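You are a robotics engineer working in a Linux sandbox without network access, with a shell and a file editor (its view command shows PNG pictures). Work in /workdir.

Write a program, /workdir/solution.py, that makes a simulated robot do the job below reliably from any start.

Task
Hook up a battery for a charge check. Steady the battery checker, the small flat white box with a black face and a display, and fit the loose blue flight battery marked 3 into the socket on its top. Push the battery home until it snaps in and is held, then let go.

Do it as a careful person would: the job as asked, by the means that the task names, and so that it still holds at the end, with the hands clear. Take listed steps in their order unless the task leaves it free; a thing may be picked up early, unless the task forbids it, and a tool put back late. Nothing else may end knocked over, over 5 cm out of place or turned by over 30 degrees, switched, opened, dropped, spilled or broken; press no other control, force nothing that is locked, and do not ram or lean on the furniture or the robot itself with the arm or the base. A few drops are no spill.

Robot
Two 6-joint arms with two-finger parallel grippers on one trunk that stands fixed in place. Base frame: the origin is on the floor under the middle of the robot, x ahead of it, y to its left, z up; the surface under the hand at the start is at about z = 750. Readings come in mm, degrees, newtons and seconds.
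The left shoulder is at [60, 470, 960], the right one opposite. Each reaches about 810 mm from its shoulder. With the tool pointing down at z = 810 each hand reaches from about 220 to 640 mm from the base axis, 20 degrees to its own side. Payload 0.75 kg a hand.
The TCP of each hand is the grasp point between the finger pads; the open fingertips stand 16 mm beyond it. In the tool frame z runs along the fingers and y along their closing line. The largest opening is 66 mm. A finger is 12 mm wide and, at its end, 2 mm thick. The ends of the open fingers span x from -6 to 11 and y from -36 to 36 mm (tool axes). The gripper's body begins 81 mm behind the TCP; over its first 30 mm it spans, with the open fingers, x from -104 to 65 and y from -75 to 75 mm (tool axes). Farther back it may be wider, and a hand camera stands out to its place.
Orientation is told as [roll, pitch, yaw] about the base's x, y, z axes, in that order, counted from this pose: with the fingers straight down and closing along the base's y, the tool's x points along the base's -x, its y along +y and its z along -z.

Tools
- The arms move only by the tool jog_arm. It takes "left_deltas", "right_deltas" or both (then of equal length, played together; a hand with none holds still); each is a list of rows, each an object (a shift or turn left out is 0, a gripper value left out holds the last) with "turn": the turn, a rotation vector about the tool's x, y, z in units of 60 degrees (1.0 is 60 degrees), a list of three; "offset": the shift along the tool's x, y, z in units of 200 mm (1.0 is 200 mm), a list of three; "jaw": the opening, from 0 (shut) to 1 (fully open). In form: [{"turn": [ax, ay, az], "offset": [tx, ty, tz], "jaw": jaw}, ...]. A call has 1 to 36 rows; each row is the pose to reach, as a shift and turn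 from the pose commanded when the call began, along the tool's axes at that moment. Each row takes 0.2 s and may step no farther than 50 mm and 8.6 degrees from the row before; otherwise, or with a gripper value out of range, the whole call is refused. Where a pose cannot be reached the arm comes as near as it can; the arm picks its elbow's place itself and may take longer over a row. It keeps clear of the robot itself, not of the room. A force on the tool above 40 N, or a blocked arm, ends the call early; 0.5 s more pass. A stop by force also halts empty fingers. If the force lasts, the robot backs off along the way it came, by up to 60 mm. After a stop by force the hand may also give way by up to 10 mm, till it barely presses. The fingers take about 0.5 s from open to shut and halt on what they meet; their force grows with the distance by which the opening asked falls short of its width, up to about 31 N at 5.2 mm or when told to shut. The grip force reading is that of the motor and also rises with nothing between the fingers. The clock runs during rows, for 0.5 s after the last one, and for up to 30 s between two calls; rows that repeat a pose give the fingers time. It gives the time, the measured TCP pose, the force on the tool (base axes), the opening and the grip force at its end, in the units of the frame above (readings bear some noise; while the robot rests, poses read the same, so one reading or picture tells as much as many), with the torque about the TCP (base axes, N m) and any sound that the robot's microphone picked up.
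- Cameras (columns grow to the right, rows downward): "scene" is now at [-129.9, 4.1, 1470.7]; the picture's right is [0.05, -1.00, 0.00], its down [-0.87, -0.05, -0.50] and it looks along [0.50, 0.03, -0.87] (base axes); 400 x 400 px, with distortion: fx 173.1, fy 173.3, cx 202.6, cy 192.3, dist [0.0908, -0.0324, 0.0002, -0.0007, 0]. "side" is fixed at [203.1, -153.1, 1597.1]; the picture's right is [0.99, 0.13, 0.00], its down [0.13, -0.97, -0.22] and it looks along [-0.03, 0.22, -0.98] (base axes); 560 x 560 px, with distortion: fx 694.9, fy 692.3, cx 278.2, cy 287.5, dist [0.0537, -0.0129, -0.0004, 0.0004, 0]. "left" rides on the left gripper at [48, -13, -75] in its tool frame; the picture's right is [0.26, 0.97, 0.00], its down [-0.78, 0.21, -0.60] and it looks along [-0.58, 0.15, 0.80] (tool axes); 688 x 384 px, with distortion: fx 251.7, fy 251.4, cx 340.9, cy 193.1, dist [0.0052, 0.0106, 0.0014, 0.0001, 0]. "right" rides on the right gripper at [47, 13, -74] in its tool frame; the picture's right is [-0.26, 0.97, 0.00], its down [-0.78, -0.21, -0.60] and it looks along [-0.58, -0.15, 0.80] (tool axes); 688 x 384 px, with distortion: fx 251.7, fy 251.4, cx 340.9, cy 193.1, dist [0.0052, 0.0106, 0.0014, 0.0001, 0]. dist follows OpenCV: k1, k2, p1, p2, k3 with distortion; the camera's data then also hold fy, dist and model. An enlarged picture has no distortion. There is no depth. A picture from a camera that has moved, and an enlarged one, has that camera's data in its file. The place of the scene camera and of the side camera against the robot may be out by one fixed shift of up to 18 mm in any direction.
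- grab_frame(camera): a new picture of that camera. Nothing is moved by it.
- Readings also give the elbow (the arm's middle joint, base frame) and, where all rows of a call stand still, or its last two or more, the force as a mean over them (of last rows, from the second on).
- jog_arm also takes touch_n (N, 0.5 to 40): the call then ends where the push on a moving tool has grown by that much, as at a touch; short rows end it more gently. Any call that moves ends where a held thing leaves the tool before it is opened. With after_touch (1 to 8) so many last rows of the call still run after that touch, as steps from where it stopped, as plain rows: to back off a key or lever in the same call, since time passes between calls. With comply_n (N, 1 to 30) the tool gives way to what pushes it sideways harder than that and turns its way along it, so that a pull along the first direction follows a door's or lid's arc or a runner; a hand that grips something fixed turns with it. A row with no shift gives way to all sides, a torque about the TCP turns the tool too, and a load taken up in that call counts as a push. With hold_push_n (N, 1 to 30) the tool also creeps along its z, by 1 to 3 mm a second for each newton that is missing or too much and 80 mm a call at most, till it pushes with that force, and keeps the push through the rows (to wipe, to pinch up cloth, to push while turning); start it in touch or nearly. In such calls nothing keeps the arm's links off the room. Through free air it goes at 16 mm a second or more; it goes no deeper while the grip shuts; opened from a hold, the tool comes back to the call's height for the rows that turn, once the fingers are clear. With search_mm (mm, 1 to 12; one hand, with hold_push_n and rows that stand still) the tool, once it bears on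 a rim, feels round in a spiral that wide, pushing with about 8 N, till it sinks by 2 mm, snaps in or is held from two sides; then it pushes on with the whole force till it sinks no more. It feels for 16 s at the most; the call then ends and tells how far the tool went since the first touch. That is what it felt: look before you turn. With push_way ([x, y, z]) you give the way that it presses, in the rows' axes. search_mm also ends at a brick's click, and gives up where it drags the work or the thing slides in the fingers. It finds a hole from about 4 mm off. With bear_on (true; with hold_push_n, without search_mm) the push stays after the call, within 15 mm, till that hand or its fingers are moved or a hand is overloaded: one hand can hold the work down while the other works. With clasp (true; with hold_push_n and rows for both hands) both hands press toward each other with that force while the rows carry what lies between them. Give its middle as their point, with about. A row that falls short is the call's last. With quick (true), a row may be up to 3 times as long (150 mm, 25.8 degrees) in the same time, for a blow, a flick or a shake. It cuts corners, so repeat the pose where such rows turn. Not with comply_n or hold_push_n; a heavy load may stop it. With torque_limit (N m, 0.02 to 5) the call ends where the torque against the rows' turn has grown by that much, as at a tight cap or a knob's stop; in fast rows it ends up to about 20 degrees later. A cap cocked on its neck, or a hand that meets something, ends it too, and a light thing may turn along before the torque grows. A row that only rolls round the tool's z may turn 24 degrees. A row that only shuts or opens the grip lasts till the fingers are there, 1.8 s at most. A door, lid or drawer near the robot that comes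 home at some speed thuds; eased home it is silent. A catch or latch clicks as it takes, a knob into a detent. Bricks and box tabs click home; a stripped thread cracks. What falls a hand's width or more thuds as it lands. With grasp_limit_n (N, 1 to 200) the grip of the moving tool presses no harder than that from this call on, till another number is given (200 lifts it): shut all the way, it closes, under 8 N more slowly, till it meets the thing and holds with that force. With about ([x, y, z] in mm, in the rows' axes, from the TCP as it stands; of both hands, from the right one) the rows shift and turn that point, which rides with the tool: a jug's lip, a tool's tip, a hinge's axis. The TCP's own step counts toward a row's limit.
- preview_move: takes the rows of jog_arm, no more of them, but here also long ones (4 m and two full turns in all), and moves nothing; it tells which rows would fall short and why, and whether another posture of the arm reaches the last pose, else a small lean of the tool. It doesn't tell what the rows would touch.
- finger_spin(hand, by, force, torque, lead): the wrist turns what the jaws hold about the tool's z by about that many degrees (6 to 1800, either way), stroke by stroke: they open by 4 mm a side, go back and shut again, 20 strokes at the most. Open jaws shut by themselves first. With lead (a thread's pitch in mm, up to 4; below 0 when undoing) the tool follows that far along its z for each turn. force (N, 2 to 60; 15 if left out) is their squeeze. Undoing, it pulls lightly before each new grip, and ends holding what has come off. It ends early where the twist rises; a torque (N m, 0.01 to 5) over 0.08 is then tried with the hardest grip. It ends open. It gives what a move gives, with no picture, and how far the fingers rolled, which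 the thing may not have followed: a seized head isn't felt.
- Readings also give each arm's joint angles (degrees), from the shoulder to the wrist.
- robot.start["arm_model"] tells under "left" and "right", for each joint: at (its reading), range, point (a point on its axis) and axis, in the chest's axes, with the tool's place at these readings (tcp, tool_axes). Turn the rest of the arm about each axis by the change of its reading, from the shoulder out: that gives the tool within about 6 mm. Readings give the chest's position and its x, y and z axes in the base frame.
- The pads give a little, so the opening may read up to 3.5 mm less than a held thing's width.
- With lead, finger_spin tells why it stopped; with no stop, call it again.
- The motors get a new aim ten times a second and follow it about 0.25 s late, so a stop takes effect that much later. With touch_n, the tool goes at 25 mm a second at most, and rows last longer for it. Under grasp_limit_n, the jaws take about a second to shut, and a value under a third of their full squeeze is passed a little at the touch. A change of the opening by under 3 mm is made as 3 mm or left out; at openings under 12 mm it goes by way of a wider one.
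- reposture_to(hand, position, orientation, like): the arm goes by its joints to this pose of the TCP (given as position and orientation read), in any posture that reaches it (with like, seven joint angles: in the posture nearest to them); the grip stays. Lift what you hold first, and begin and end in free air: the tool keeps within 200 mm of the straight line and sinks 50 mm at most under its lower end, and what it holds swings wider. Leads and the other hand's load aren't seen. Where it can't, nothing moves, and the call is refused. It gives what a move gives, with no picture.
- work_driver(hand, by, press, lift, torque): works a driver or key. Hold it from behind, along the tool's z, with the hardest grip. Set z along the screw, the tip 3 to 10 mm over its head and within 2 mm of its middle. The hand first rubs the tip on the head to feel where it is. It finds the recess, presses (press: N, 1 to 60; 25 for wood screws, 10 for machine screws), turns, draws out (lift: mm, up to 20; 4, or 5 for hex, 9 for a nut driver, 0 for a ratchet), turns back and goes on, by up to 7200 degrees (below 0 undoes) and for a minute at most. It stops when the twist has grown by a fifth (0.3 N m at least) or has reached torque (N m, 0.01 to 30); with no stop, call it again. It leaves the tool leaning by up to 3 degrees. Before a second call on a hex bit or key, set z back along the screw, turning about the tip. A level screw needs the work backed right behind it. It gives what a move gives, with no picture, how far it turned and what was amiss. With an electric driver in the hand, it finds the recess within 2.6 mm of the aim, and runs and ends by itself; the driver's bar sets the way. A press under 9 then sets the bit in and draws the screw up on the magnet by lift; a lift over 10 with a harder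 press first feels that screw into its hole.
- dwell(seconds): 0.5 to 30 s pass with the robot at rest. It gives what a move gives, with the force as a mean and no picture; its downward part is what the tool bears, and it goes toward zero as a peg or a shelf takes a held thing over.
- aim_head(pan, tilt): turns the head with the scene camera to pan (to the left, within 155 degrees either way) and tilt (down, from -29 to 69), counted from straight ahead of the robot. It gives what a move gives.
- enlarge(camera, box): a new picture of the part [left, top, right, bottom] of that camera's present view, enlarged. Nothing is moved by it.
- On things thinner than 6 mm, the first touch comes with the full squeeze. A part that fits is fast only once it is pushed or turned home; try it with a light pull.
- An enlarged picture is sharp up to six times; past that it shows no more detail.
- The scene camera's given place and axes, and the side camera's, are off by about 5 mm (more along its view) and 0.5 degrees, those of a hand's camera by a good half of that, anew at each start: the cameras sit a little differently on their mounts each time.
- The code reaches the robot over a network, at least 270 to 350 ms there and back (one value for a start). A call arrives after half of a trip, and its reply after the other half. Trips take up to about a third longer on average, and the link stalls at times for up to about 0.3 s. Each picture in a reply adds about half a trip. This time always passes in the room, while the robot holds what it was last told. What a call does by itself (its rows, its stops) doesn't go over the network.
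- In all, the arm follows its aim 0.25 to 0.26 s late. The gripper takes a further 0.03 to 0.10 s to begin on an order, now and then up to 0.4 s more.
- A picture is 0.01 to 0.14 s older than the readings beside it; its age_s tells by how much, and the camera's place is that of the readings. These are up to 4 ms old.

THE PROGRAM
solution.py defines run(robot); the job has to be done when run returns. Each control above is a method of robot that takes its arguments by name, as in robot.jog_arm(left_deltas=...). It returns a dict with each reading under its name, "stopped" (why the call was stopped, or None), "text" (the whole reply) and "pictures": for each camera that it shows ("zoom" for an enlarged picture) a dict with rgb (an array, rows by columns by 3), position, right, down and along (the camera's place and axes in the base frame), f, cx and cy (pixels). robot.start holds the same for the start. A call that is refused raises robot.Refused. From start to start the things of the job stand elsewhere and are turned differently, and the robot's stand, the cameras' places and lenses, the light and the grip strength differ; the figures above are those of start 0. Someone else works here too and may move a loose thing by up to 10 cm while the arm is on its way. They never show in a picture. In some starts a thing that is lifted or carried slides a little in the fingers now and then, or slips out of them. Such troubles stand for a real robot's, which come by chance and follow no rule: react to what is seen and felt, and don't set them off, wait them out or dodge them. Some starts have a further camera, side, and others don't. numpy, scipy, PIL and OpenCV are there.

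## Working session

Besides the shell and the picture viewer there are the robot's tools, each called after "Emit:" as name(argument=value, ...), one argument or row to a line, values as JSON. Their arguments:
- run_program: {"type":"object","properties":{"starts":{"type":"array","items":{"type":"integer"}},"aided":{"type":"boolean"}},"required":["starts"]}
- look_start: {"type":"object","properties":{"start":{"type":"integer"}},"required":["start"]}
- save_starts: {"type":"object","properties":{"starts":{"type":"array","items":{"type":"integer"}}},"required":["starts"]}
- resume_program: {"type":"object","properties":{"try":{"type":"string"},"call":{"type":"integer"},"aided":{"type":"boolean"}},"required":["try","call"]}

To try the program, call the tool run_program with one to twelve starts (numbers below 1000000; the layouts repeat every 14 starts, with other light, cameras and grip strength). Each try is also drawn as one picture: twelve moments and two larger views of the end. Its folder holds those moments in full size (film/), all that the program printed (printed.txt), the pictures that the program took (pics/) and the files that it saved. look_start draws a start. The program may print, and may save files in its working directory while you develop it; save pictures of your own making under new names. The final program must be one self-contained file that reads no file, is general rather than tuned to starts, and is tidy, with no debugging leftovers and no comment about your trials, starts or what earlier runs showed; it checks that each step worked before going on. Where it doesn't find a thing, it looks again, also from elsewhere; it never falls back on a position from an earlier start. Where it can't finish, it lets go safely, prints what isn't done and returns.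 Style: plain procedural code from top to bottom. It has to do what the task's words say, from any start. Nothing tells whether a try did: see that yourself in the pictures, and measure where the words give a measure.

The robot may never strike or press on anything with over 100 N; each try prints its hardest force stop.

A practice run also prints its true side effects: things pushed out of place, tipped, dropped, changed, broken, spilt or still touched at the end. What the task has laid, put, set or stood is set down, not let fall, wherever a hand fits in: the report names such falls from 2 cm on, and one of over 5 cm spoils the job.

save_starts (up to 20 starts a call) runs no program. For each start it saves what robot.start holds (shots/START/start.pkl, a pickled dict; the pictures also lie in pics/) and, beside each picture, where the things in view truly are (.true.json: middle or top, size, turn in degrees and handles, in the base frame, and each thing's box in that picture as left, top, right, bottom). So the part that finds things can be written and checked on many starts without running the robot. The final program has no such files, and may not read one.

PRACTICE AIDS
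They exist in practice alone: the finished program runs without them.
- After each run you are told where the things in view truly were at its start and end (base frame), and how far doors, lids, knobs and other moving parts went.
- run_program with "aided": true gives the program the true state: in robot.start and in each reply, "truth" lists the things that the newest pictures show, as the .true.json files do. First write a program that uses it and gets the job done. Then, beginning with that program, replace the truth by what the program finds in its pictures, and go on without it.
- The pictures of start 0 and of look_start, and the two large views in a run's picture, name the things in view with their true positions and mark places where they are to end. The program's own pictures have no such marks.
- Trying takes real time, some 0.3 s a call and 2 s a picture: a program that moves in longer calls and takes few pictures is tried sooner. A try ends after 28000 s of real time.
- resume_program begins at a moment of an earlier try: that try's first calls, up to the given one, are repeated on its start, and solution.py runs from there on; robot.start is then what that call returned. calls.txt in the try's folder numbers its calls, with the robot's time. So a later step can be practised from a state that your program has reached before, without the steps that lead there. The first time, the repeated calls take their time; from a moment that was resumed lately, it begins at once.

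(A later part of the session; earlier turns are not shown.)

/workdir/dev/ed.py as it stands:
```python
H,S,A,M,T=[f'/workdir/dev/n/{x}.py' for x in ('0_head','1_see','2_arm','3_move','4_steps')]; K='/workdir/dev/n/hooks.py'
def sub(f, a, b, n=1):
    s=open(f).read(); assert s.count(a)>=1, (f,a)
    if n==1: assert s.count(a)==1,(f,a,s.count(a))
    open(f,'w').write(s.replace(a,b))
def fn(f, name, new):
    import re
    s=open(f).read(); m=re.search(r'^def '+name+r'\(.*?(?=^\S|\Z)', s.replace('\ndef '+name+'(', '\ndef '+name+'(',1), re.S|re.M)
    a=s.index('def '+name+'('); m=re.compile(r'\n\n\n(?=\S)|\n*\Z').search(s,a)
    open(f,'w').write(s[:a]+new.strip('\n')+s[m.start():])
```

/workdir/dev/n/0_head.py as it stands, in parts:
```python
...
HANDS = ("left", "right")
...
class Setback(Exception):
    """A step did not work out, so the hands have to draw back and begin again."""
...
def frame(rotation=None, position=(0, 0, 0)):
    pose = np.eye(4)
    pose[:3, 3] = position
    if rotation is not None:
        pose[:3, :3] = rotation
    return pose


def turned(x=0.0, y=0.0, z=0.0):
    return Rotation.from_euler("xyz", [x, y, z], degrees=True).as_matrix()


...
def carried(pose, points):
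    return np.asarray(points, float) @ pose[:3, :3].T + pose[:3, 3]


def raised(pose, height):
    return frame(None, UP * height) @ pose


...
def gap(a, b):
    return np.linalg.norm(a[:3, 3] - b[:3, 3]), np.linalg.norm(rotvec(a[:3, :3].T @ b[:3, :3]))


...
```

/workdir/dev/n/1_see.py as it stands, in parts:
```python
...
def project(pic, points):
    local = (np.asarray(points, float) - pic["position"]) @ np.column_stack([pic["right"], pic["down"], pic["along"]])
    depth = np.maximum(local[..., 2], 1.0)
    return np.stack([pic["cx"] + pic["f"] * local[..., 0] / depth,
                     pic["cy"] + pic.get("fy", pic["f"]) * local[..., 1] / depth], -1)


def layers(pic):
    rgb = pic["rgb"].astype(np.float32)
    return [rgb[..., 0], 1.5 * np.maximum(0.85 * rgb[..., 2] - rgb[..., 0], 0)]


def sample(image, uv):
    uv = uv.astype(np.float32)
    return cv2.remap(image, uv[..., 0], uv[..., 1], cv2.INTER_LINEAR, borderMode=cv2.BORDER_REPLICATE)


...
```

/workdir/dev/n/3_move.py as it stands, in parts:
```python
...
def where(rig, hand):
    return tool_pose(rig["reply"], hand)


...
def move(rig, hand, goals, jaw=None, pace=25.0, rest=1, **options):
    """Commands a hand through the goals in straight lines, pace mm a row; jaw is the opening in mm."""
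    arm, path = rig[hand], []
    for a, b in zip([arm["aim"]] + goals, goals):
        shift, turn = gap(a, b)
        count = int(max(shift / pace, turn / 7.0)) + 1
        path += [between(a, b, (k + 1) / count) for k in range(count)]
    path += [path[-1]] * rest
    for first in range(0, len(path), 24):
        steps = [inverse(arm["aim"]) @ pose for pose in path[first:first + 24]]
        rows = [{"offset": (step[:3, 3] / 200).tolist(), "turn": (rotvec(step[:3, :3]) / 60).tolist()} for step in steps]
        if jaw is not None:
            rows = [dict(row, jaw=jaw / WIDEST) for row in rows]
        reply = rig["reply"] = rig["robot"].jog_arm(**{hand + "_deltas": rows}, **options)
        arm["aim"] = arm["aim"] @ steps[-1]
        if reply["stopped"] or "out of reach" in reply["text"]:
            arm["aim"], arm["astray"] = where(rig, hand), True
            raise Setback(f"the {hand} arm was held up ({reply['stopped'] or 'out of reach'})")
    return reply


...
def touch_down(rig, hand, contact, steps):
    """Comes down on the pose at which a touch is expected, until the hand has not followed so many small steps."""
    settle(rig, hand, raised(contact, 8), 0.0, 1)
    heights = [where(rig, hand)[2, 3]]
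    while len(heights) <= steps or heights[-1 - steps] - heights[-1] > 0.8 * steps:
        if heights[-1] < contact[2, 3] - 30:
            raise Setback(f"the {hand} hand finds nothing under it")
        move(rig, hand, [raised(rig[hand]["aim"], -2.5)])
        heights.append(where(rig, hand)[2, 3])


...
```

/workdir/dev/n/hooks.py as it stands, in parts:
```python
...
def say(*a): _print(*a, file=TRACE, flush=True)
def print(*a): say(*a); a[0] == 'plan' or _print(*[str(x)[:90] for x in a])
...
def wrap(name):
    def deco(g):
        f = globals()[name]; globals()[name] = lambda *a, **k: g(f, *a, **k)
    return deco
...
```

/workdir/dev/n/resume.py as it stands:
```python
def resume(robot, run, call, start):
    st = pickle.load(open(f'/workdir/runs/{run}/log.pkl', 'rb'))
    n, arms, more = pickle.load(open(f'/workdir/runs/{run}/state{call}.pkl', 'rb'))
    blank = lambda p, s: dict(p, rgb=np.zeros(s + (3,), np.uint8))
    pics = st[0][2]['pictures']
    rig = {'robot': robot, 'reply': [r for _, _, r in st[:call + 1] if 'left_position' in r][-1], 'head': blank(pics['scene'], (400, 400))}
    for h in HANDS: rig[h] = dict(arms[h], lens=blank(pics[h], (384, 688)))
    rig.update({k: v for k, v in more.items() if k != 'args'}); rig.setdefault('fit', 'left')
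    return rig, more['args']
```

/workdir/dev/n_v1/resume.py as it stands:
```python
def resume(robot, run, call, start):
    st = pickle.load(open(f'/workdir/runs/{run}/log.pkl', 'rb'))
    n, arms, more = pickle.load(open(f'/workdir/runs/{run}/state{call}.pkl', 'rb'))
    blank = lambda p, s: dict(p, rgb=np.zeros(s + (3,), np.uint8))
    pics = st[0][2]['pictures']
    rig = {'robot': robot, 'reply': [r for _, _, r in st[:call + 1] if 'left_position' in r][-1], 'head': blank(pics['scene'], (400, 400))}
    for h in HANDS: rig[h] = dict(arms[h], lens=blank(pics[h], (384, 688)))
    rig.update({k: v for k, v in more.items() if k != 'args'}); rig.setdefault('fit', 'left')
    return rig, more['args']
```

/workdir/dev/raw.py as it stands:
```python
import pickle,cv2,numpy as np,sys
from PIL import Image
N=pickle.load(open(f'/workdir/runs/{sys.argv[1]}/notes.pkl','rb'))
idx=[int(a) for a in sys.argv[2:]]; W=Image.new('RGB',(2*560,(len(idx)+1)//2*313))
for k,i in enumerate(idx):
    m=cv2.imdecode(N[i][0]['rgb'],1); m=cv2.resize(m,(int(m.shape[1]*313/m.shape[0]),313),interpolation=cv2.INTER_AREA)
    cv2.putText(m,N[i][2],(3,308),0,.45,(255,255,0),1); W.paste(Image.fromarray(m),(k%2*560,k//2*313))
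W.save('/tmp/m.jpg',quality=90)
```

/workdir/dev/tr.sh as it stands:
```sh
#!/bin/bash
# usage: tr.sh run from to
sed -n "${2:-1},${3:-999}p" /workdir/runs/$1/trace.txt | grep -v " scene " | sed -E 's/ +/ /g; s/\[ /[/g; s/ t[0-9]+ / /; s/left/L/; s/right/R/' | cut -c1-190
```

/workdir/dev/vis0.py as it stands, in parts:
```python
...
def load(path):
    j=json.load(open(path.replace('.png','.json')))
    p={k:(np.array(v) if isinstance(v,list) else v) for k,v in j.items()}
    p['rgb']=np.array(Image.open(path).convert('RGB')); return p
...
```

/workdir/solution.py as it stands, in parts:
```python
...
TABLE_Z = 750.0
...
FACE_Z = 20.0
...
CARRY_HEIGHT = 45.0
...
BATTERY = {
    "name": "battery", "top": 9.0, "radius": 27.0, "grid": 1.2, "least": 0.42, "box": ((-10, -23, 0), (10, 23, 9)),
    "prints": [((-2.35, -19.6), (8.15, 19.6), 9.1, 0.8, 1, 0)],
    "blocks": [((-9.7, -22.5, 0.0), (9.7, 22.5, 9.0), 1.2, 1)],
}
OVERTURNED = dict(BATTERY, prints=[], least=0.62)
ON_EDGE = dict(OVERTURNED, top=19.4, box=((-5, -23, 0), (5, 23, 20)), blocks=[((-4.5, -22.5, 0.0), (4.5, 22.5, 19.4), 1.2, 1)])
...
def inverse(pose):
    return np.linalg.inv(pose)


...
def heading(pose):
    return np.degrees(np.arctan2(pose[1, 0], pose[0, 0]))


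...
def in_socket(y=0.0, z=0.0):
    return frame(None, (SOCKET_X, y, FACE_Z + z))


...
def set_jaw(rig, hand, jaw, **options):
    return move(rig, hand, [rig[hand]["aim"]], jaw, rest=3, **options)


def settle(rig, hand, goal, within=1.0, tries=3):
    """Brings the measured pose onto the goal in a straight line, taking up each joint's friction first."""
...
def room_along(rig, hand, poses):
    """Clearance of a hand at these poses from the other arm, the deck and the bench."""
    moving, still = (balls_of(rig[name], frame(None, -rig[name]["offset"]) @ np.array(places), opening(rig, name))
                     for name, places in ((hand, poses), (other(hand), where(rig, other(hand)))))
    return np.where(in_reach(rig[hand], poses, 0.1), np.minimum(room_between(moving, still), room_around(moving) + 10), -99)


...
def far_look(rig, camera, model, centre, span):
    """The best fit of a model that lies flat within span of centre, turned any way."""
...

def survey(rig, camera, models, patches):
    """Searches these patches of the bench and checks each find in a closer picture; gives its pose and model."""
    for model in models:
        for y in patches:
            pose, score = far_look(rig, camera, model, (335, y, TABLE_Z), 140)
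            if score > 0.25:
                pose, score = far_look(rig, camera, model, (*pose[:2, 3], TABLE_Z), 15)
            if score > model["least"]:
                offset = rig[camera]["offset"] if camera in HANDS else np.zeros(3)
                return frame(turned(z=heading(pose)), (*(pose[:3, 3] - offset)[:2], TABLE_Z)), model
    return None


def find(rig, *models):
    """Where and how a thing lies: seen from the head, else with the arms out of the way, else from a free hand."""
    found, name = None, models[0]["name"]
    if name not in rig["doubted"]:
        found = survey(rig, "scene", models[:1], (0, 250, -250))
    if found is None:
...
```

```bash
cd /workdir && cat > /tmp/e.py <<'EOF'
exec(open('/workdir/dev/ed.py').read())
sub(M,'''            arm["aim"], arm["astray"] = where(rig, hand), True
            raise Setback''','''            for name in HANDS if reply["stopped"] else [hand]:
                rig[name]["aim"], rig[name]["astray"] = where(rig, name), True
            raise Setback''')
sub(M,'''    heights = [where(rig, hand)[2, 3]]
''','''    if gap(where(rig, hand), raised(contact, 8))[0] > 20:
        rig[hand]["astray"] = True
        raise Setback(f"the {hand} hand does not get down to its place")
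    heights = [where(rig, hand)[2, 3]]
''')
EOF
python3 /tmp/e.py; cat > dev/n/x8.py <<'EOF'
_set_up = set_up
def set_up(robot):
    rig, args = resume(robot, RUN, CALL, 0)
    rig.setdefault('tried', []); rig.setdefault('doubted', set())
    for h in HANDS: rig[h].setdefault('depth', 0.0); rig[h].setdefault('astray', True)
    rig['grasp'] = None
    return rig
EOF
ls runs/019_start0/ | tr '\n' ' ' | sed 's/note[0-9]*.jpg//g'; grep -n -E "^--|Setback" runs/019_start0/trace.txt | head -20
```

```text
calls.txt film film.png log.pkl                                                                                                                                                                                                                                                                           notes.pkl pics printed.txt solution.py state0.pkl state120.pkl state123.pkl state129.pkl state157.pkl state160.pkl state166.pkl state194.pkl state197.pkl state204.pkl state229.pkl state232.pkl state238.pkl state261.pkl state264.pkl state270.pkl state29.pkl state299.pkl state302.pkl state308.pkl state33.pkl state336.pkl state339.pkl state346.pkl state371.pkl state374.pkl state380.pkl state408.pkl state411.pkl state417.pkl state446.pkl state449.pkl state47.pkl state48.pkl state5.pkl state60.pkl state86.pkl state89.pkl state95.pkl trace.txt 1:-- carry_on c0
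7:-- grasp c5 left (-90, 0)
16:-- raise_to_carry c29
18:-- steady c33 right
25:-- bring_over c47
27:Setback: the left arm was held up (stopped in row 24 (left hand): the held thing left the tool; the commanded pose is now the measured one)
28:-- draw_back c48
29:-- carry_on c60
51:-- grasp c86 left (90, 0)
54:Setback: the left camera does not find the battery where it was
55:-- draw_back c89
56:-- carry_on c95
78:-- grasp c120 left (90, 0)
81:Setback: the left camera does not find the battery where it was
82:-- draw_back c123
83:-- carry_on c129
106:-- grasp c157 left (90, 0)
109:Setback: the left camera does not find the battery where it was
110:-- draw_back c160
111:-- carry_on c166
```

```bash
cd /workdir && cat > dev/r.sh <<'EOF'
#!/bin/bash
# usage: r.sh run call  -> solution.py that carries on from that saved state
cd /workdir; (cat dev/n/[0-4]*.py dev/n/hooks.py dev/n/resume.py; echo "RUN, CALL = '$1', $2"; cat dev/n/x8.py) > solution.py
EOF
chmod +x dev/r.sh; dev/r.sh 019_start0 60
```

```text
(no output)
```

Emit:
resume_program(
  try="019_start0",
  call=60,
)

```text
start 0: the program ran to its end; ended at 1059 s after 521 calls; force stops 0; side effects: none; picture: runs/025_start0/film.png
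truly, at the start (base frame, mm): battery checker middle [250.0, -112.0, 764.0], turned 119.0 degrees; white remote elevator stick middle [515.0, 230.0, 803.0], turned to 0.0 degrees (shut 0.0, open 22.0); white remote right steering trim button middle [496.0, 229.0, 786.0], slid to -0.0 (shut 0.0, open 1.0); white remote left steering trim button middle [495.0, 243.0, 786.0], slid to -0.0 (shut 0.0, open 1.0); white remote flight mode switch middle [490.0, 275.0, 787.0], slid to 4.0 (shut 0.0, open 8.0); white remote nose-up trim button middle [503.0, 253.0, 786.0], slid to -0.0 (shut 0.0, open 1.0); white remote aileron gimbal middle [515.0, 230.0, 786.0], turned to 0.0 degrees (shut -22.0, open 22.0); white remote power button middle [508.0, 276.0, 786.0], slid to -0.0 (shut 0.0, open 1.0); white remote throttle stick middle [502.0, 319.0, 802.0], turned to -0.0 degrees (shut 0.0, open 32.0); number 3 flight battery middle [300.0, 100.0, 754.0], turned -90.0 degrees; remote control middle [488.0, 274.0, 768.0], turned -85.0 degrees; white remote rudder gimbal middle [508.0, 319.0, 786.0], turned to 0.0 degrees (shut -22.0, open 22.0); bench scale tare button middle [474.0, -155.0, 769.0], slid to -0.0 (shut 0.0, open 2.0); bench scale middle [560.0, -100.0, 759.0], turned -90.0 degrees; starboard sport plane propeller middle [717.0, 178.0, 796.0], turned to -0.0 degrees (shut 0.0, open 360.0); balsa sheet middle [540.0, -330.0, 753.0], turned -96.0 degrees
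truly, at the end (base frame, mm): battery checker middle [255.0, -108.0, 764.0], turned 121.0 degrees; white remote flight mode switch middle [490.0, 275.0, 787.0], slid to 4.0 (shut 0.0, open 8.0); white remote throttle stick middle [502.0, 319.0, 802.0], turned to -0.0 degrees (shut 0.0, open 32.0); white remote left steering trim button middle [495.0, 243.0, 786.0], slid to -0.0 (shut 0.0, open 1.0); white remote right steering trim button middle [496.0, 229.0, 786.0], slid to -0.0 (shut 0.0, open 1.0); remote control middle [488.0, 274.0, 768.0], turned -85.0 degrees; white remote power button middle [508.0, 276.0, 786.0], slid to -0.0 (shut 0.0, open 1.0); white remote elevator stick middle [515.0, 230.0, 803.0], turned to 0.0 degrees (shut 0.0, open 22.0); white remote rudder gimbal middle [508.0, 319.0, 786.0], turned to 0.0 degrees (shut -22.0, open 22.0); white remote aileron gimbal middle [515.0, 230.0, 786.0], turned to 0.0 degrees (shut -22.0, open 22.0); bench scale tare button middle [474.0, -155.0, 769.0], slid to -0.0 (shut 0.0, open 2.0); number 3 flight battery middle [242.0, -83.0, 775.0], turned 121.0 degrees; balsa sheet middle [540.0, -330.0, 753.0], turned -96.0 degrees; plywood doubler middle [475.0, -530.0, 751.0], turned -79.0 degrees; bench scale middle [560.0, -100.0, 759.0], turned -90.0 degrees; spare wing panel middle [695.0, -330.0, 754.0], turned -90.0 degrees
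truly, parts that move: white remote elevator stick turns from 0 (shut) to 22 (open) degrees: 0 at the start, 0 to 0 on the way, 0 at the end; white remote right steering trim button slides from 0 (shut) to 1 (open) mm: -0 at the start, -0 to -0 on the way, -0 at the end; white remote left steering trim button slides from 0 (shut) to 1 (open) mm: -0 at the start, -0 to -0 on the way, -0 at the end; white remote flight mode switch slides from 0 (shut) to 8 (open) mm: 4 at the start, 4 to 4 on the way, 4 at the end; white remote nose-up trim button slides from 0 (shut) to 1 (open) mm: -0 at the start, -0 to -0 on the way, -0 at the end; white remote aileron gimbal turns from -22 (shut) to 22 (open) degrees: 0 at the start, 0 to 0 on the way, 0 at the end; white remote power button slides from 0 (shut) to 1 (open) mm: -0 at the start, -0 to -0 on the way, -0 at the end; white remote throttle stick turns from 0 (shut) to 32 (open) degrees: -0 at the start, -0 to -0 on the way, -0 at the end
Setback: the right hand does not get down to its place
Setback: the left camera has lost sight of the socket or the battery
The battery is home and held, and the display shows its charge.
cpu 199
```

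```bash
cd /workdir && dev/tr.sh 025_start0 | cut -c1-130 | head -75
```

```text
-- carry_on c0
-- turn_over c17
-- grasp c17 L (0, 18)
16 c19 L B1.00 [298.7 68.3 752.4] [-0.6 -0.3 38.2] tip [6.8 -0.6 53.9]
17 c22 L B1.00 [298.4 68.3 750.9] [-0.3 -0.4 38.1] tip [-0.3 3.2 30. ]
18 c24 L B1.00 [298. 67.9 750.7] [0.1 -0.4 38.2] tip [-0.2 -0.2 20. ]
touch L [9.2 6.8 3.3 -0. -0.5 -0.5 -0.5] Fz [5 5 6 5 9 13 17]
19 c32 L B1.00 [298.1 67.7 750.4] [0.3 -0.1 38.2] tip [0.4 -2.3 1.6]
depth L -1.0
20 c36 L B1.00 [298. 68.1 750.1] [0.4 -0.1 38.2] tip [-0.8 0.8 2.5]
-- raise_to_carry c38
-- set_down c41
touch L [8.4 6.3 3.8 1.7 -0.7 -3.6 -6.4 -6.5 -6.8 -6.8] Fz [5 5 6 5 5 5 6 9 10 13]
letgo [0. -0.7 -0.1] [0.2 -0.7 0.1] [-1.2 3.1 2.2] [0.2 -1.1 13.9] [0.6 -1.1 35.2]
-- draw_back c59
-- carry_on c61
53 c97 L B0.31 [323.3 -16.4 749.7] [-0. 0. 90.2] tip [97.9 -9.8 148.2]
54 c98 L B0.55 [324.7 -17.4 751.5] [-0.1 0.5 90.2] tip [97.6 -8.5 147.4]
plan L (90, 0) 28 32 True [-49.2 -17.8 30. ] [-138.5 -38.3 -55. ]
-- grasp c100 L (90, 0)
55 c103 L B0.69 [322.8 -15.4 751.9] [-0.8 1.1 90.2] tip [1.4 -6.1 51.7]
56 c105 L B0.73 [322.3 -15.5 751.3] [-1.4 2.2 90.3] tip [-2.2 -6.3 32.2]
57 c107 L B0.66 [321.7 -15.5 750.6] [-0.7 3. 90.2] tip [-0.5 -2.3 16.6]
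touch L [8.1 5.9 3.6 1. 1. 1. 1. ] Fz [5 6 5 8 10 13 16]
58 c115 L B0.61 [321.6 -15.5 749.8] [-0. 3. 90.2] tip [-0.5 -2.6 1.8]
depth L -3.2
59 c119 L B0.63 [322.5 -14.8 751.5] [0.1 3. 90.1] tip [0.5 -3.2 -0.1]
60 c122 L B0.62 [322.6 -14.9 751.4] [0.4 2.8 90.1] tip [0.7 -3.3 0.1]
61 c124 L B0.62 [322.7 -15.1 751.4] [0.5 3. 90.1] tip [0.9 -2.4 1.7]
-- raise_to_carry c126
62 c131 L B0.50 [316. 280.4 814.5] [-0.7 4.6 114. ] tip [0.4 -1.5 0.8]
63 c132 L B0.53 [315.9 280.6 814.7] [-0.4 4.8 113.9] tip [0.2 -1.5 0.6]
-- draw_back c132
-- raise_to_carry c133
-- carry_on c135
66 c138 L B0.58 [314.8 281.1 795.8] [-0.3 4.5 113.9] tip [-0.2 -2. 1.5]
plan L (90, 0) 28 32 True [-49.2 -17.8 30. ] [-138.5 -38.3 -55. ]
67 c139 L B0.57 [314.8 281.1 795.6] [-1.1 4.8 114.1] tip [-0.2 -2. 1.6]
-- steady c139 R
68 c141 R C0.50 [242.8 -101.7 731.8] [-0.4 0.2 117. ] tip [-50.7 -25.8 115.7]
69 c142 R C0.69 [242.2 -102.2 731.9] [6.2 -0.6 117. ] tip [-48.8 -13.2 118.5]
70 c143 R C0.83 [255.1 -113.7 749. ] [-0.3 -0.4 117. ] tip [-33.2 -20.1 99. ]
71 c144 R C0.77 [255.2 -113.8 749.5] [-0.4 -0.2 117. ] tip [-33.4 -20.2 98.4]
touch R [] Fz []
Setback: the R hand does not get down to its place
-- draw_back c144
-- raise_to_carry c145
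-- carry_on c148
74 c151 L B0.55 [313.6 281.9 793.7] [-1.9 4.8 114.4] tip [0.7 -1.6 1.7]
plan L (90, 0) 20 33 True [-47.9 -25.3 31.7] [-146.4 -33.4 -20.4]
75 c152 L B0.55 [313.7 281.9 793.9] [-2.7 4.9 114.5] tip [0.7 -1.5 1.5]
-- steady c152 R
76 c154 R C0.86 [253.5 -107.2 750.8] [-0.5 -0.5 117.3] tip [-44.8 -8.9 72.2]
77 c157 R C0.80 [252.2 -107.9 749.9] [-0.3 -0.3 117.2] tip [-35.2 -21.5 48.6]
78 c160 R C0.83 [251.7 -108.2 749.9] [-0.2 -0.1 117.2] tip [-33.7 -20.5 36.4]
touch R [7. 5. 2.5 0.1 -0.5 -0.6 -0.6] Fz [6 6 6 6 9 10 13]
79 c168 R C0.81 [251. -108.7 749.4] [-0.1 0.1 117.2] tip [-31.8 -23.3 23.1]
depth R -11.9
-- bring_over c168
80 c170 L C0.84 B0.51 C [253.4 -114. 751.4] 120.8 rel [32.6 -2.6 17.5] [-0.8 -2. -2.4] tip [33.3 -4.2 20.6] F [25.8 -5.8 2.2]
-- lay c170
81 c173 L C0.78 B0.48 C [252.7 -114. 750.9] 121.0 rel [3.4 -7.3 8.1] [-0.2 -1. -0. ] tip [4.2 -8.9 11.5] F [-32.5 7.3 -5.2]
82 c174 L C0.79 B0.48 C [252.7 -113.7 751.1] 120.9 rel [2.9 -7.4 7.9] [-0.2 -1. 1.2] tip [4. -8.8 11.3] F [-32.5 7.3 -5.2]
Setback: the L camera has lost sight of the socket or the battery
-- draw_back c174
-- raise_to_carry c175
-- carry_on c184
85 c187 L B0.37 [314. 285.2 818.2] [-0.3 1.6 156.2] tip [0.4 -1.3 4.8]
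86 c188 L B0.34 [314. 285.1 817.8] [-0.4 1.5 156.2] tip [0.5 -1.4 5.2]
-- set_down c188
touch L [10.9 8.4 5.9 3.2 0.2 -1.4 -2.4 -5. -5.1 -4.8] Fz [4 5 5 4 5 8 7 9 12 13]
letgo [0.3 -0.5 0. ] [0.4 -0.5 0. ] [0.1 1.2 5.3] [0.4 0.4 11.9] [0.5 0.6 33.9]
-- turn_over c222
-- grasp c222 L (0, 18)
101 c225 L B1.00 [334.1 -11.2 754.5] [1.1 -0.9 -178.8] tip [-2.3 -10.8 52.7]
```

```bash
cd /workdir && sed -E 's/ +/ /g; s/\[ /[/g; s/ t[0-9]+ / /' runs/025_start0/trace.txt | grep -E "^(2[1-9]|3[0-9]|4[0-9]|5[0-2]) " | cut -c1-62 | paste - - ; python3 dev/raw.py 025_start0 16 24 54 57 62 68; dev/tr.sh 025_start0 | sed -n '76,400p' | grep -E "^--|plan|Setback|!" | tr '\n' '|' | cut -c1-1500
```

```text
21 c62 scene C0.87 [255.8 -104.6 752. ] [-0.2 0.1 119.6]	22 c63 scene C0.93 [255.2 -104.5 753.6] [-0.5 0.2 119.6]
23 c65 scene B0.30 [235.1 -126.1 750. ] [0. -0. -148.5]	24 c66 scene B0.24 [227.4 -122.6 750. ] [0. -0. 28.7]
25 c67 scene B0.27 [470.6 340.6 750. ] [-0. 0. 115.3]	26 c68 scene B0.26 [474.2 342.3 750. ] [0. -0. 115.8]
27 c69 scene B0.32 [230. -128.6 749.9] [-0. 0. 31.4]	28 c70 scene B0.25 [230. -127.8 750. ] [-0. -0. 29.1]
29 c71 scene B0.30 [234.8 -125.6 750. ] [0. -0. -148.6]	30 c72 scene B0.25 [229.2 -127.1 749.9] [-0. 0. 31.8]
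31 c73 scene B0.00 [329.1 -1. 750. ] [0. 0. 89.3]	32 c74 scene B0.20 [241.7 -136.6 750. ] [-0. -0. -150.3]
33 c75 scene B0.26 [474.2 342.4 750. ] [0. 0. 115.6]	34 c76 scene B0.25 [474.1 342.3 750. ] [-0. 0. 115.6]
35 c77 scene B0.30 [230.8 -128.9 750. ] [-0. 0. 28.5]	36 c78 scene B0.24 [230.3 -128.3 750. ] [-0. -0. 29.]
37 c79 scene B0.51 [333.8 -1.6 749.9] [0. 0. -90.9]	38 c80 scene B0.52 [328.7 -2.8 750. ] [0. 0. -90.7]
39 c81 scene B0.52 [329. -1.4 750. ] [-0. 0. -91.2]	40 c82 scene B0.61 [328.4 -2.2 750. ] [-0. -0. 91.2]
41 c83 scene B0.64 [333.7 -2.6 749.9] [-0. -0. 91.1]	42 c84 scene B0.52 [328.7 -1.5 750. ] [0. 0. -90.8]
43 c85 scene B0.00 [457. 145.4 749.9] [-0. -0. -17.5]	44 c86 scene B0.00 [257.5 -135.3 750. ] [-0. -0. -150.]
45 c87 scene B0.48 [321.3 3.5 750. ] [-0. -0. -90.3]	46 c88 scene B0.41 [322.4 -2.2 750. ] [0. -0. -107.3]
47 c89 scene B0.47 [321.7 -8.1 750. ] [-0. 0. -90.6]	48 c90 scene B0.47 [321.3 3.4 750. ] [-0. -0. -90.1]
49 c91 scene B0.49 [322.1 3.6 750. ] [-0. -0. -90.9]	50 c92 scene B0.46 [321.4 3.5 750. ] [0. -0. -91.]
51 c93 scene B0.00 [454.2 140.8 750. ] [0. 0. -18.]	52 c94 scene B0.00 [245.8 -132.5 750. ] [-0. 0. -150.4]
-- raise_to_carry c247|-- set_down c251|-- draw_back c270|-- carry_on c272|-- turn_over c316|-- grasp c316 R (0, 38)|-- raise_to_carry c336|-- set_down c339|-- draw_back c356|-- carry_on c358|-- turn_over c383|-- grasp c383 L (0, 0)|-- raise_to_carry c408|-- set_down c413|-- draw_back c434|-- carry_on c436|plan L (90, 0) 25 33 True [-48.4 -25.3 29.8] [130. -23.9 71.3]|-- grasp c441 L (90, 0)|-- raise_to_carry c462|-- steady c467 R|-- bring_over c485|-- lay c488|-- push_home c497| ! 503 ['heard: snap']|-- draw_back c510|
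```

View /tmp/m.jpg

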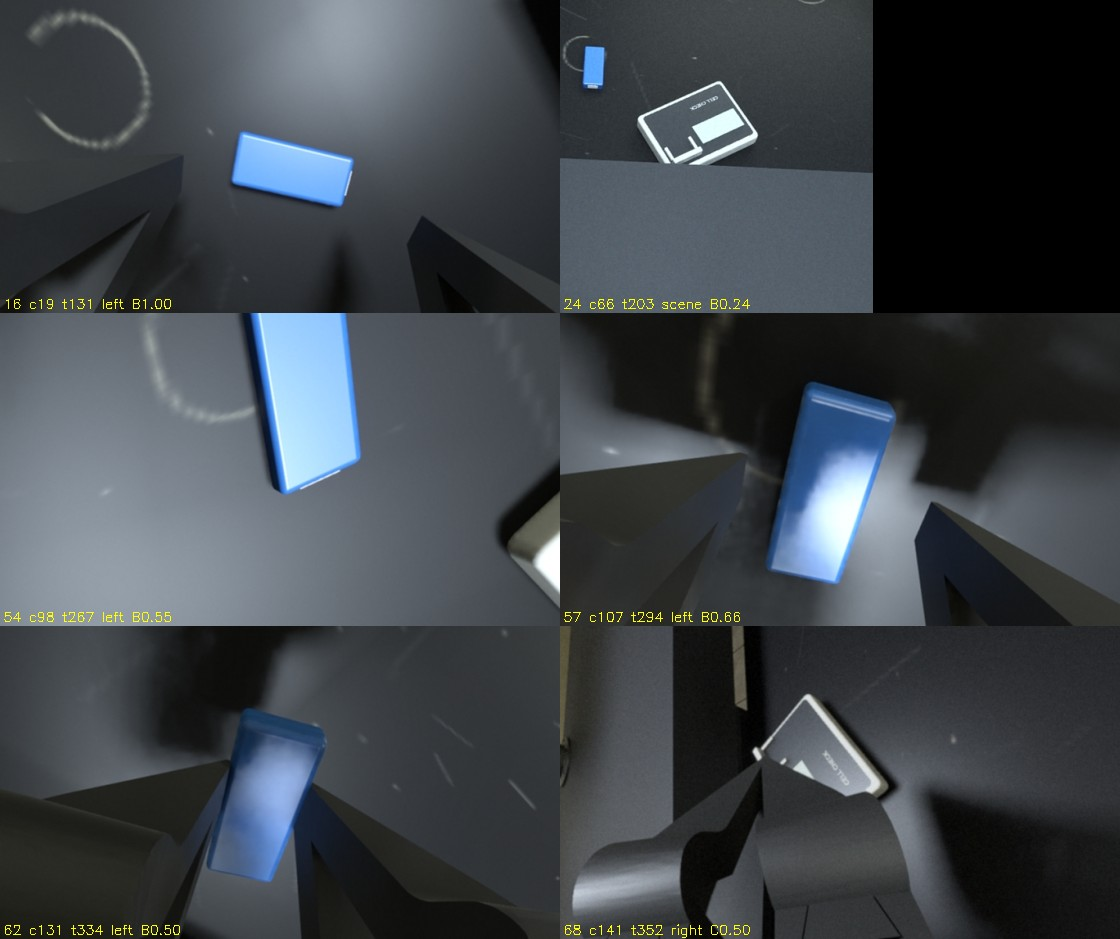

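```bash
cd /workdir && sed -E 's/ +/ /g; s/\[ /[/g; s/ t[0-9]+ / /' runs/025_start0/trace.txt | sed -n '/carry_on c358/,/grasp c441/p' | cut -c1-72 | grep -v "B0.[0-2]" | paste - - | cut -c1-150; cat > dev/s2.py <<'EOF'
import pickle,sys,glob,numpy as np
src=''.join(open(f).read() for f in sorted(glob.glob('/workdir/dev/n/[0-4]*.py'))); exec(src)
np.set_printoptions(precision=2,suppress=True,linewidth=220)
def dark(pic,pose,x0,x1,y0,y1,z):
    ys, xs = np.mgrid[y0:y1:0.25, x0:x1:0.25]
    patch = sample(layers(pic)[0], project(pic, carried(pose, np.stack([xs, ys, np.full_like(xs, z)], -1))))
    ground = cv2.morphologyEx(patch, cv2.MORPH_CLOSE, np.ones((21, 21)))
    return np.mean(ground - patch > 0.25 * ground + 12)
for run in sys.argv[1:]:
    out=[]
    for i,(pic,fits,text,r) in enumerate(pickle.load(open(f'/workdir/runs/{run}/notes.pkl','rb'))):
        if 'B' in fits and 'scene' not in text and 'C' not in fits and fits['B'][1]>0.5:
            pic=dict(pic,rgb=cv2.imdecode(pic['rgb'],1)); P=fits['B'][0]
            out.append(f"{i}:{100*dark(pic,P,-1.3,7.2,9,18.5,9.1):.0f}/{100*dark(pic,P@frame(turned(z=180)),-1.3,7.2,9,18.5,9.1):.0f}")
    print(run,' '.join(out))
EOF
python3 dev/s2.py 025_start0 024_start{11,12,13,15,19,20,23,28} 020_start{7,8,10}
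```

```text
-- carry_on c358	150 c359 scene C0.87 [255.9 -104.2 752. ] [-0.2 0.1 119.7]
151 c360 scene C0.93 [255.3 -104. 753.5] [-0.5 0.2 119.7]	155 c365 scene B0.31 [229.4 -126.9 749.9] [-0. 0. 31.5]
162 c372 scene B0.30 [242.2 -149.1 750. ] [0. 0. 28.1]	164 c374 scene B0.55 [367.2 -11. 750. ] [-0. -0. -176.5]
165 c375 scene B0.50 [368.6 -10.6 750. ] [-0. -0. 179.4]	166 c376 scene B0.61 [367.6 -11. 750. ] [-0. -0. -178.3]
167 c377 scene B0.38 [367.6 -10.5 750. ] [0. -0. -176.9]	168 c378 scene B0.45 [368.4 -12.1 750.1] [0. -0. 178.9]
169 c379 scene B0.50 [368.3 -10.9 750. ] [-0. -0. 179.4]	172 c382 scene B0.82 [363.4 -11. 750.2] [0. -0.1 179.2]
173 c383 scene B0.81 [363.6 -10.6 750.2] [0. -0.1 179.4]	-- turn_over c383
-- grasp c383 left (0, 0)	174 c386 left B0.69 [356.9 -24.6 749.9] [0.7 0.2 -179.8] tip [-0.3 -1.4 
175 c388 left B0.72 [356.3 -24.4 749.8] [0.9 0. -179.8] tip [-0.3 1.5 30	176 c391 left B0.68 [356.3 -24.1 749.7] [0.8 0.2 -179.9] tip [0.9 0. 14.
touch left [9.3 7.2 5.2 3.2 0.9 0.8 0.8] Fz [4 5 5 6 7 9 11]	177 c399 left B0.68 [356. -24.2 749.4] [1.3 -0.1 -179.7] tip [-1.7 -0.6 
depth left -2.3	178 c403 left B0.68 [356.7 -23.8 750.6] [1.4 -0.2 -179.6] tip [-0.8 -0.5
179 c406 left B0.68 [356.5 -23.7 750.8] [1.2 -0.2 -179.7] tip [0.5 0.5 1	-- raise_to_carry c408
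-- set_down c413	touch left [11.1 9.3 6.8 4.6 2.3 -0.5 -2.8 -5.2 -6.4 -6.4 -6.7] Fz [7 6 
letgo [0.6 -1. -0.2] [0.6 -0.7 -0.4] [1.5 -0.4 6.1] [2.2 -0.6 12.1] [-0.	-- draw_back c434
-- carry_on c436	180 c436 left B0.63 [356.8 -22.3 797.1] [0.9 -0.3 179.8] tip [0. -1. 0.2
181 c437 scene C0.88 [255.9 -104.1 752. ] [-0.2 0.1 119.7]	182 c438 scene C0.93 [255.3 -104. 753.5] [-0.4 0.2 119.7]
183 c440 scene B0.59 [336.7 -0.5 750.1] [0. -0. -90.5]	184 c441 scene B0.59 [334.6 0.1 750.2] [0. -0. -91.4]
plan left (90, 0) 25 33 True [-48.4 -25.3 29.8] [130. -23.9 71.3]	-- grasp c441 left (90, 0)
025_start0 16:0/0 17:0/0 18:0/0 19:0/0 20:0/0 54:0/0 55:0/0 56:0/6 57:2/2 58:0/0 59:3/0 60:4/0 61:2/0 62:0/0 63:0/0 66:0/0 67:0/0 74:0/0 75:0/0 101:0/0 102:0/0 103:0/0 104:0/0 105:0/0 106:0/0 143:0/0 144:0/0 145:0/1 146:0/0 147:0/0 148:0/0 149:0/0 174:24/49 175:21/41 176:27/51 177:38/55 178:40/55 179:38/57 180:41/56 185:45/37 186:44/42 187:44/41 188:44/41 189:43/40 190:49/45
024_start11 4:33/0 5:32/43 6:33/49 7:32/50 8:33/49 9:33/48 10:33/47 16:33/48 17:33/47
024_start12 5:31/0 6:32/48 7:32/48 8:32/48 9:32/47 10:32/47 11:32/46
024_start13 4:0/0 5:33/0 6:33/0 7:33/25 8:33/26 9:33/38 10:33/0
024_start15 5:31/11 6:32/49 7:32/48 8:32/48 9:32/48 10:32/47
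024_start19 4:31/47 5:32/47 6:31/47 7:31/45 8:30/47 11:33/47 16:9/3 17:34/52 18:34/52 19:33/51 20:34/52 21:33/51 22:33/52 23:34/51 32:34/26 33:33/46 34:33/48 35:32/50 36:32/51 37:33/52 38:33/50
024_start20 4:0/0 5:0/1 6:0/0 7:0/0 8:1/12 9:30/32
024_start23 4:0/0 5:32/0 6:32/0 7:32/19 8:32/15 9:32/11 10:32/41
024_start28 4:0/0 5:20/5 6:33/15 7:33/46 8:33/45 9:33/46
020_start7 4:0/0 5:33/0 6:32/8 7:33/38 8:33/28 9:25/45 35:18/51 36:30/49 37:28/52 38:20/48 39:17/50
020_start8 4:30/36 5:29/44 6:32/48 7:32/48 8:33/48 9:32/46 10:33/45 11:33/48
020_start10 5:31/47 6:32/48 7:32/48 8:32/46 9:32/45 10:31/48
```

```bash
cd /workdir && cat > /tmp/e.py <<'EOF'
exec(open('/workdir/dev/ed.py').read())
sub(H,'OVERTURNED = dict(BATTERY, prints=[], least=0.62)','OVERTURNED = dict(BATTERY, prints=[])')
fn(M,'survey','''
def survey(rig, camera, models, patches):
    """Searches these patches of the bench and checks each find in a closer picture; gives its pose and model."""
    offset = rig[camera]["offset"] if camera in HANDS else np.zeros(3)
    for y in patches:
        found, best = None, models[0]["least"]
        for model in models:
            pose, score = far_look(rig, camera, model, (335, y, TABLE_Z), 140)
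            if score > 0.25:
                pose, score = far_look(rig, camera, model, (*pose[:2, 3], TABLE_Z), 15)
            if score > best:
                found, best = (frame(turned(z=heading(pose)), (*(pose[:3, 3] - offset)[:2], TABLE_Z)), model), score
                if model["prints"]:
                    break
        if found:
            return found
    return None
''')
EOF
python3 /tmp/e.py; cat > dev/n/drop.py <<'EOF'
DROPS = []
@wrap('lay')
def _(f, rig, checker, steadying, stages):
    if not DROPS:
        DROPS.append(1); hand = rig['grasp'][0]
        rng = np.random.default_rng(int(abs(rig['robot'].start['left_position'][0] * 1000 + rig['robot'].start['right_position'][1] * 37)) + SEED)
        for _ in range(50):
            dx, dy, yaw = rng.uniform(-10, 25), rng.uniform(-40, 35), rng.uniform(-40, 40)
            goal = checker @ in_socket(dy, CARRY_HEIGHT - FACE_Z) @ frame(turned(z=yaw), (dx, 0, 0)) @ inverse(rig['held'])
            if room_along(rig, hand, [goal]).min() > 8: break
        say('DROP at', round(dx), round(dy), round(yaw))
        settle(rig, hand, goal, 3, 2); set_jaw(rig, hand, 30); rig['grasp'] = None
        raise Setback('dropped for the test')
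    return f(rig, checker, steadying, stages)
EOF
(cat dev/n/[0-4]*.py dev/n/hooks.py; echo SEED=0; cat dev/n/drop.py) > solution.py
```

```text
(no output)
```

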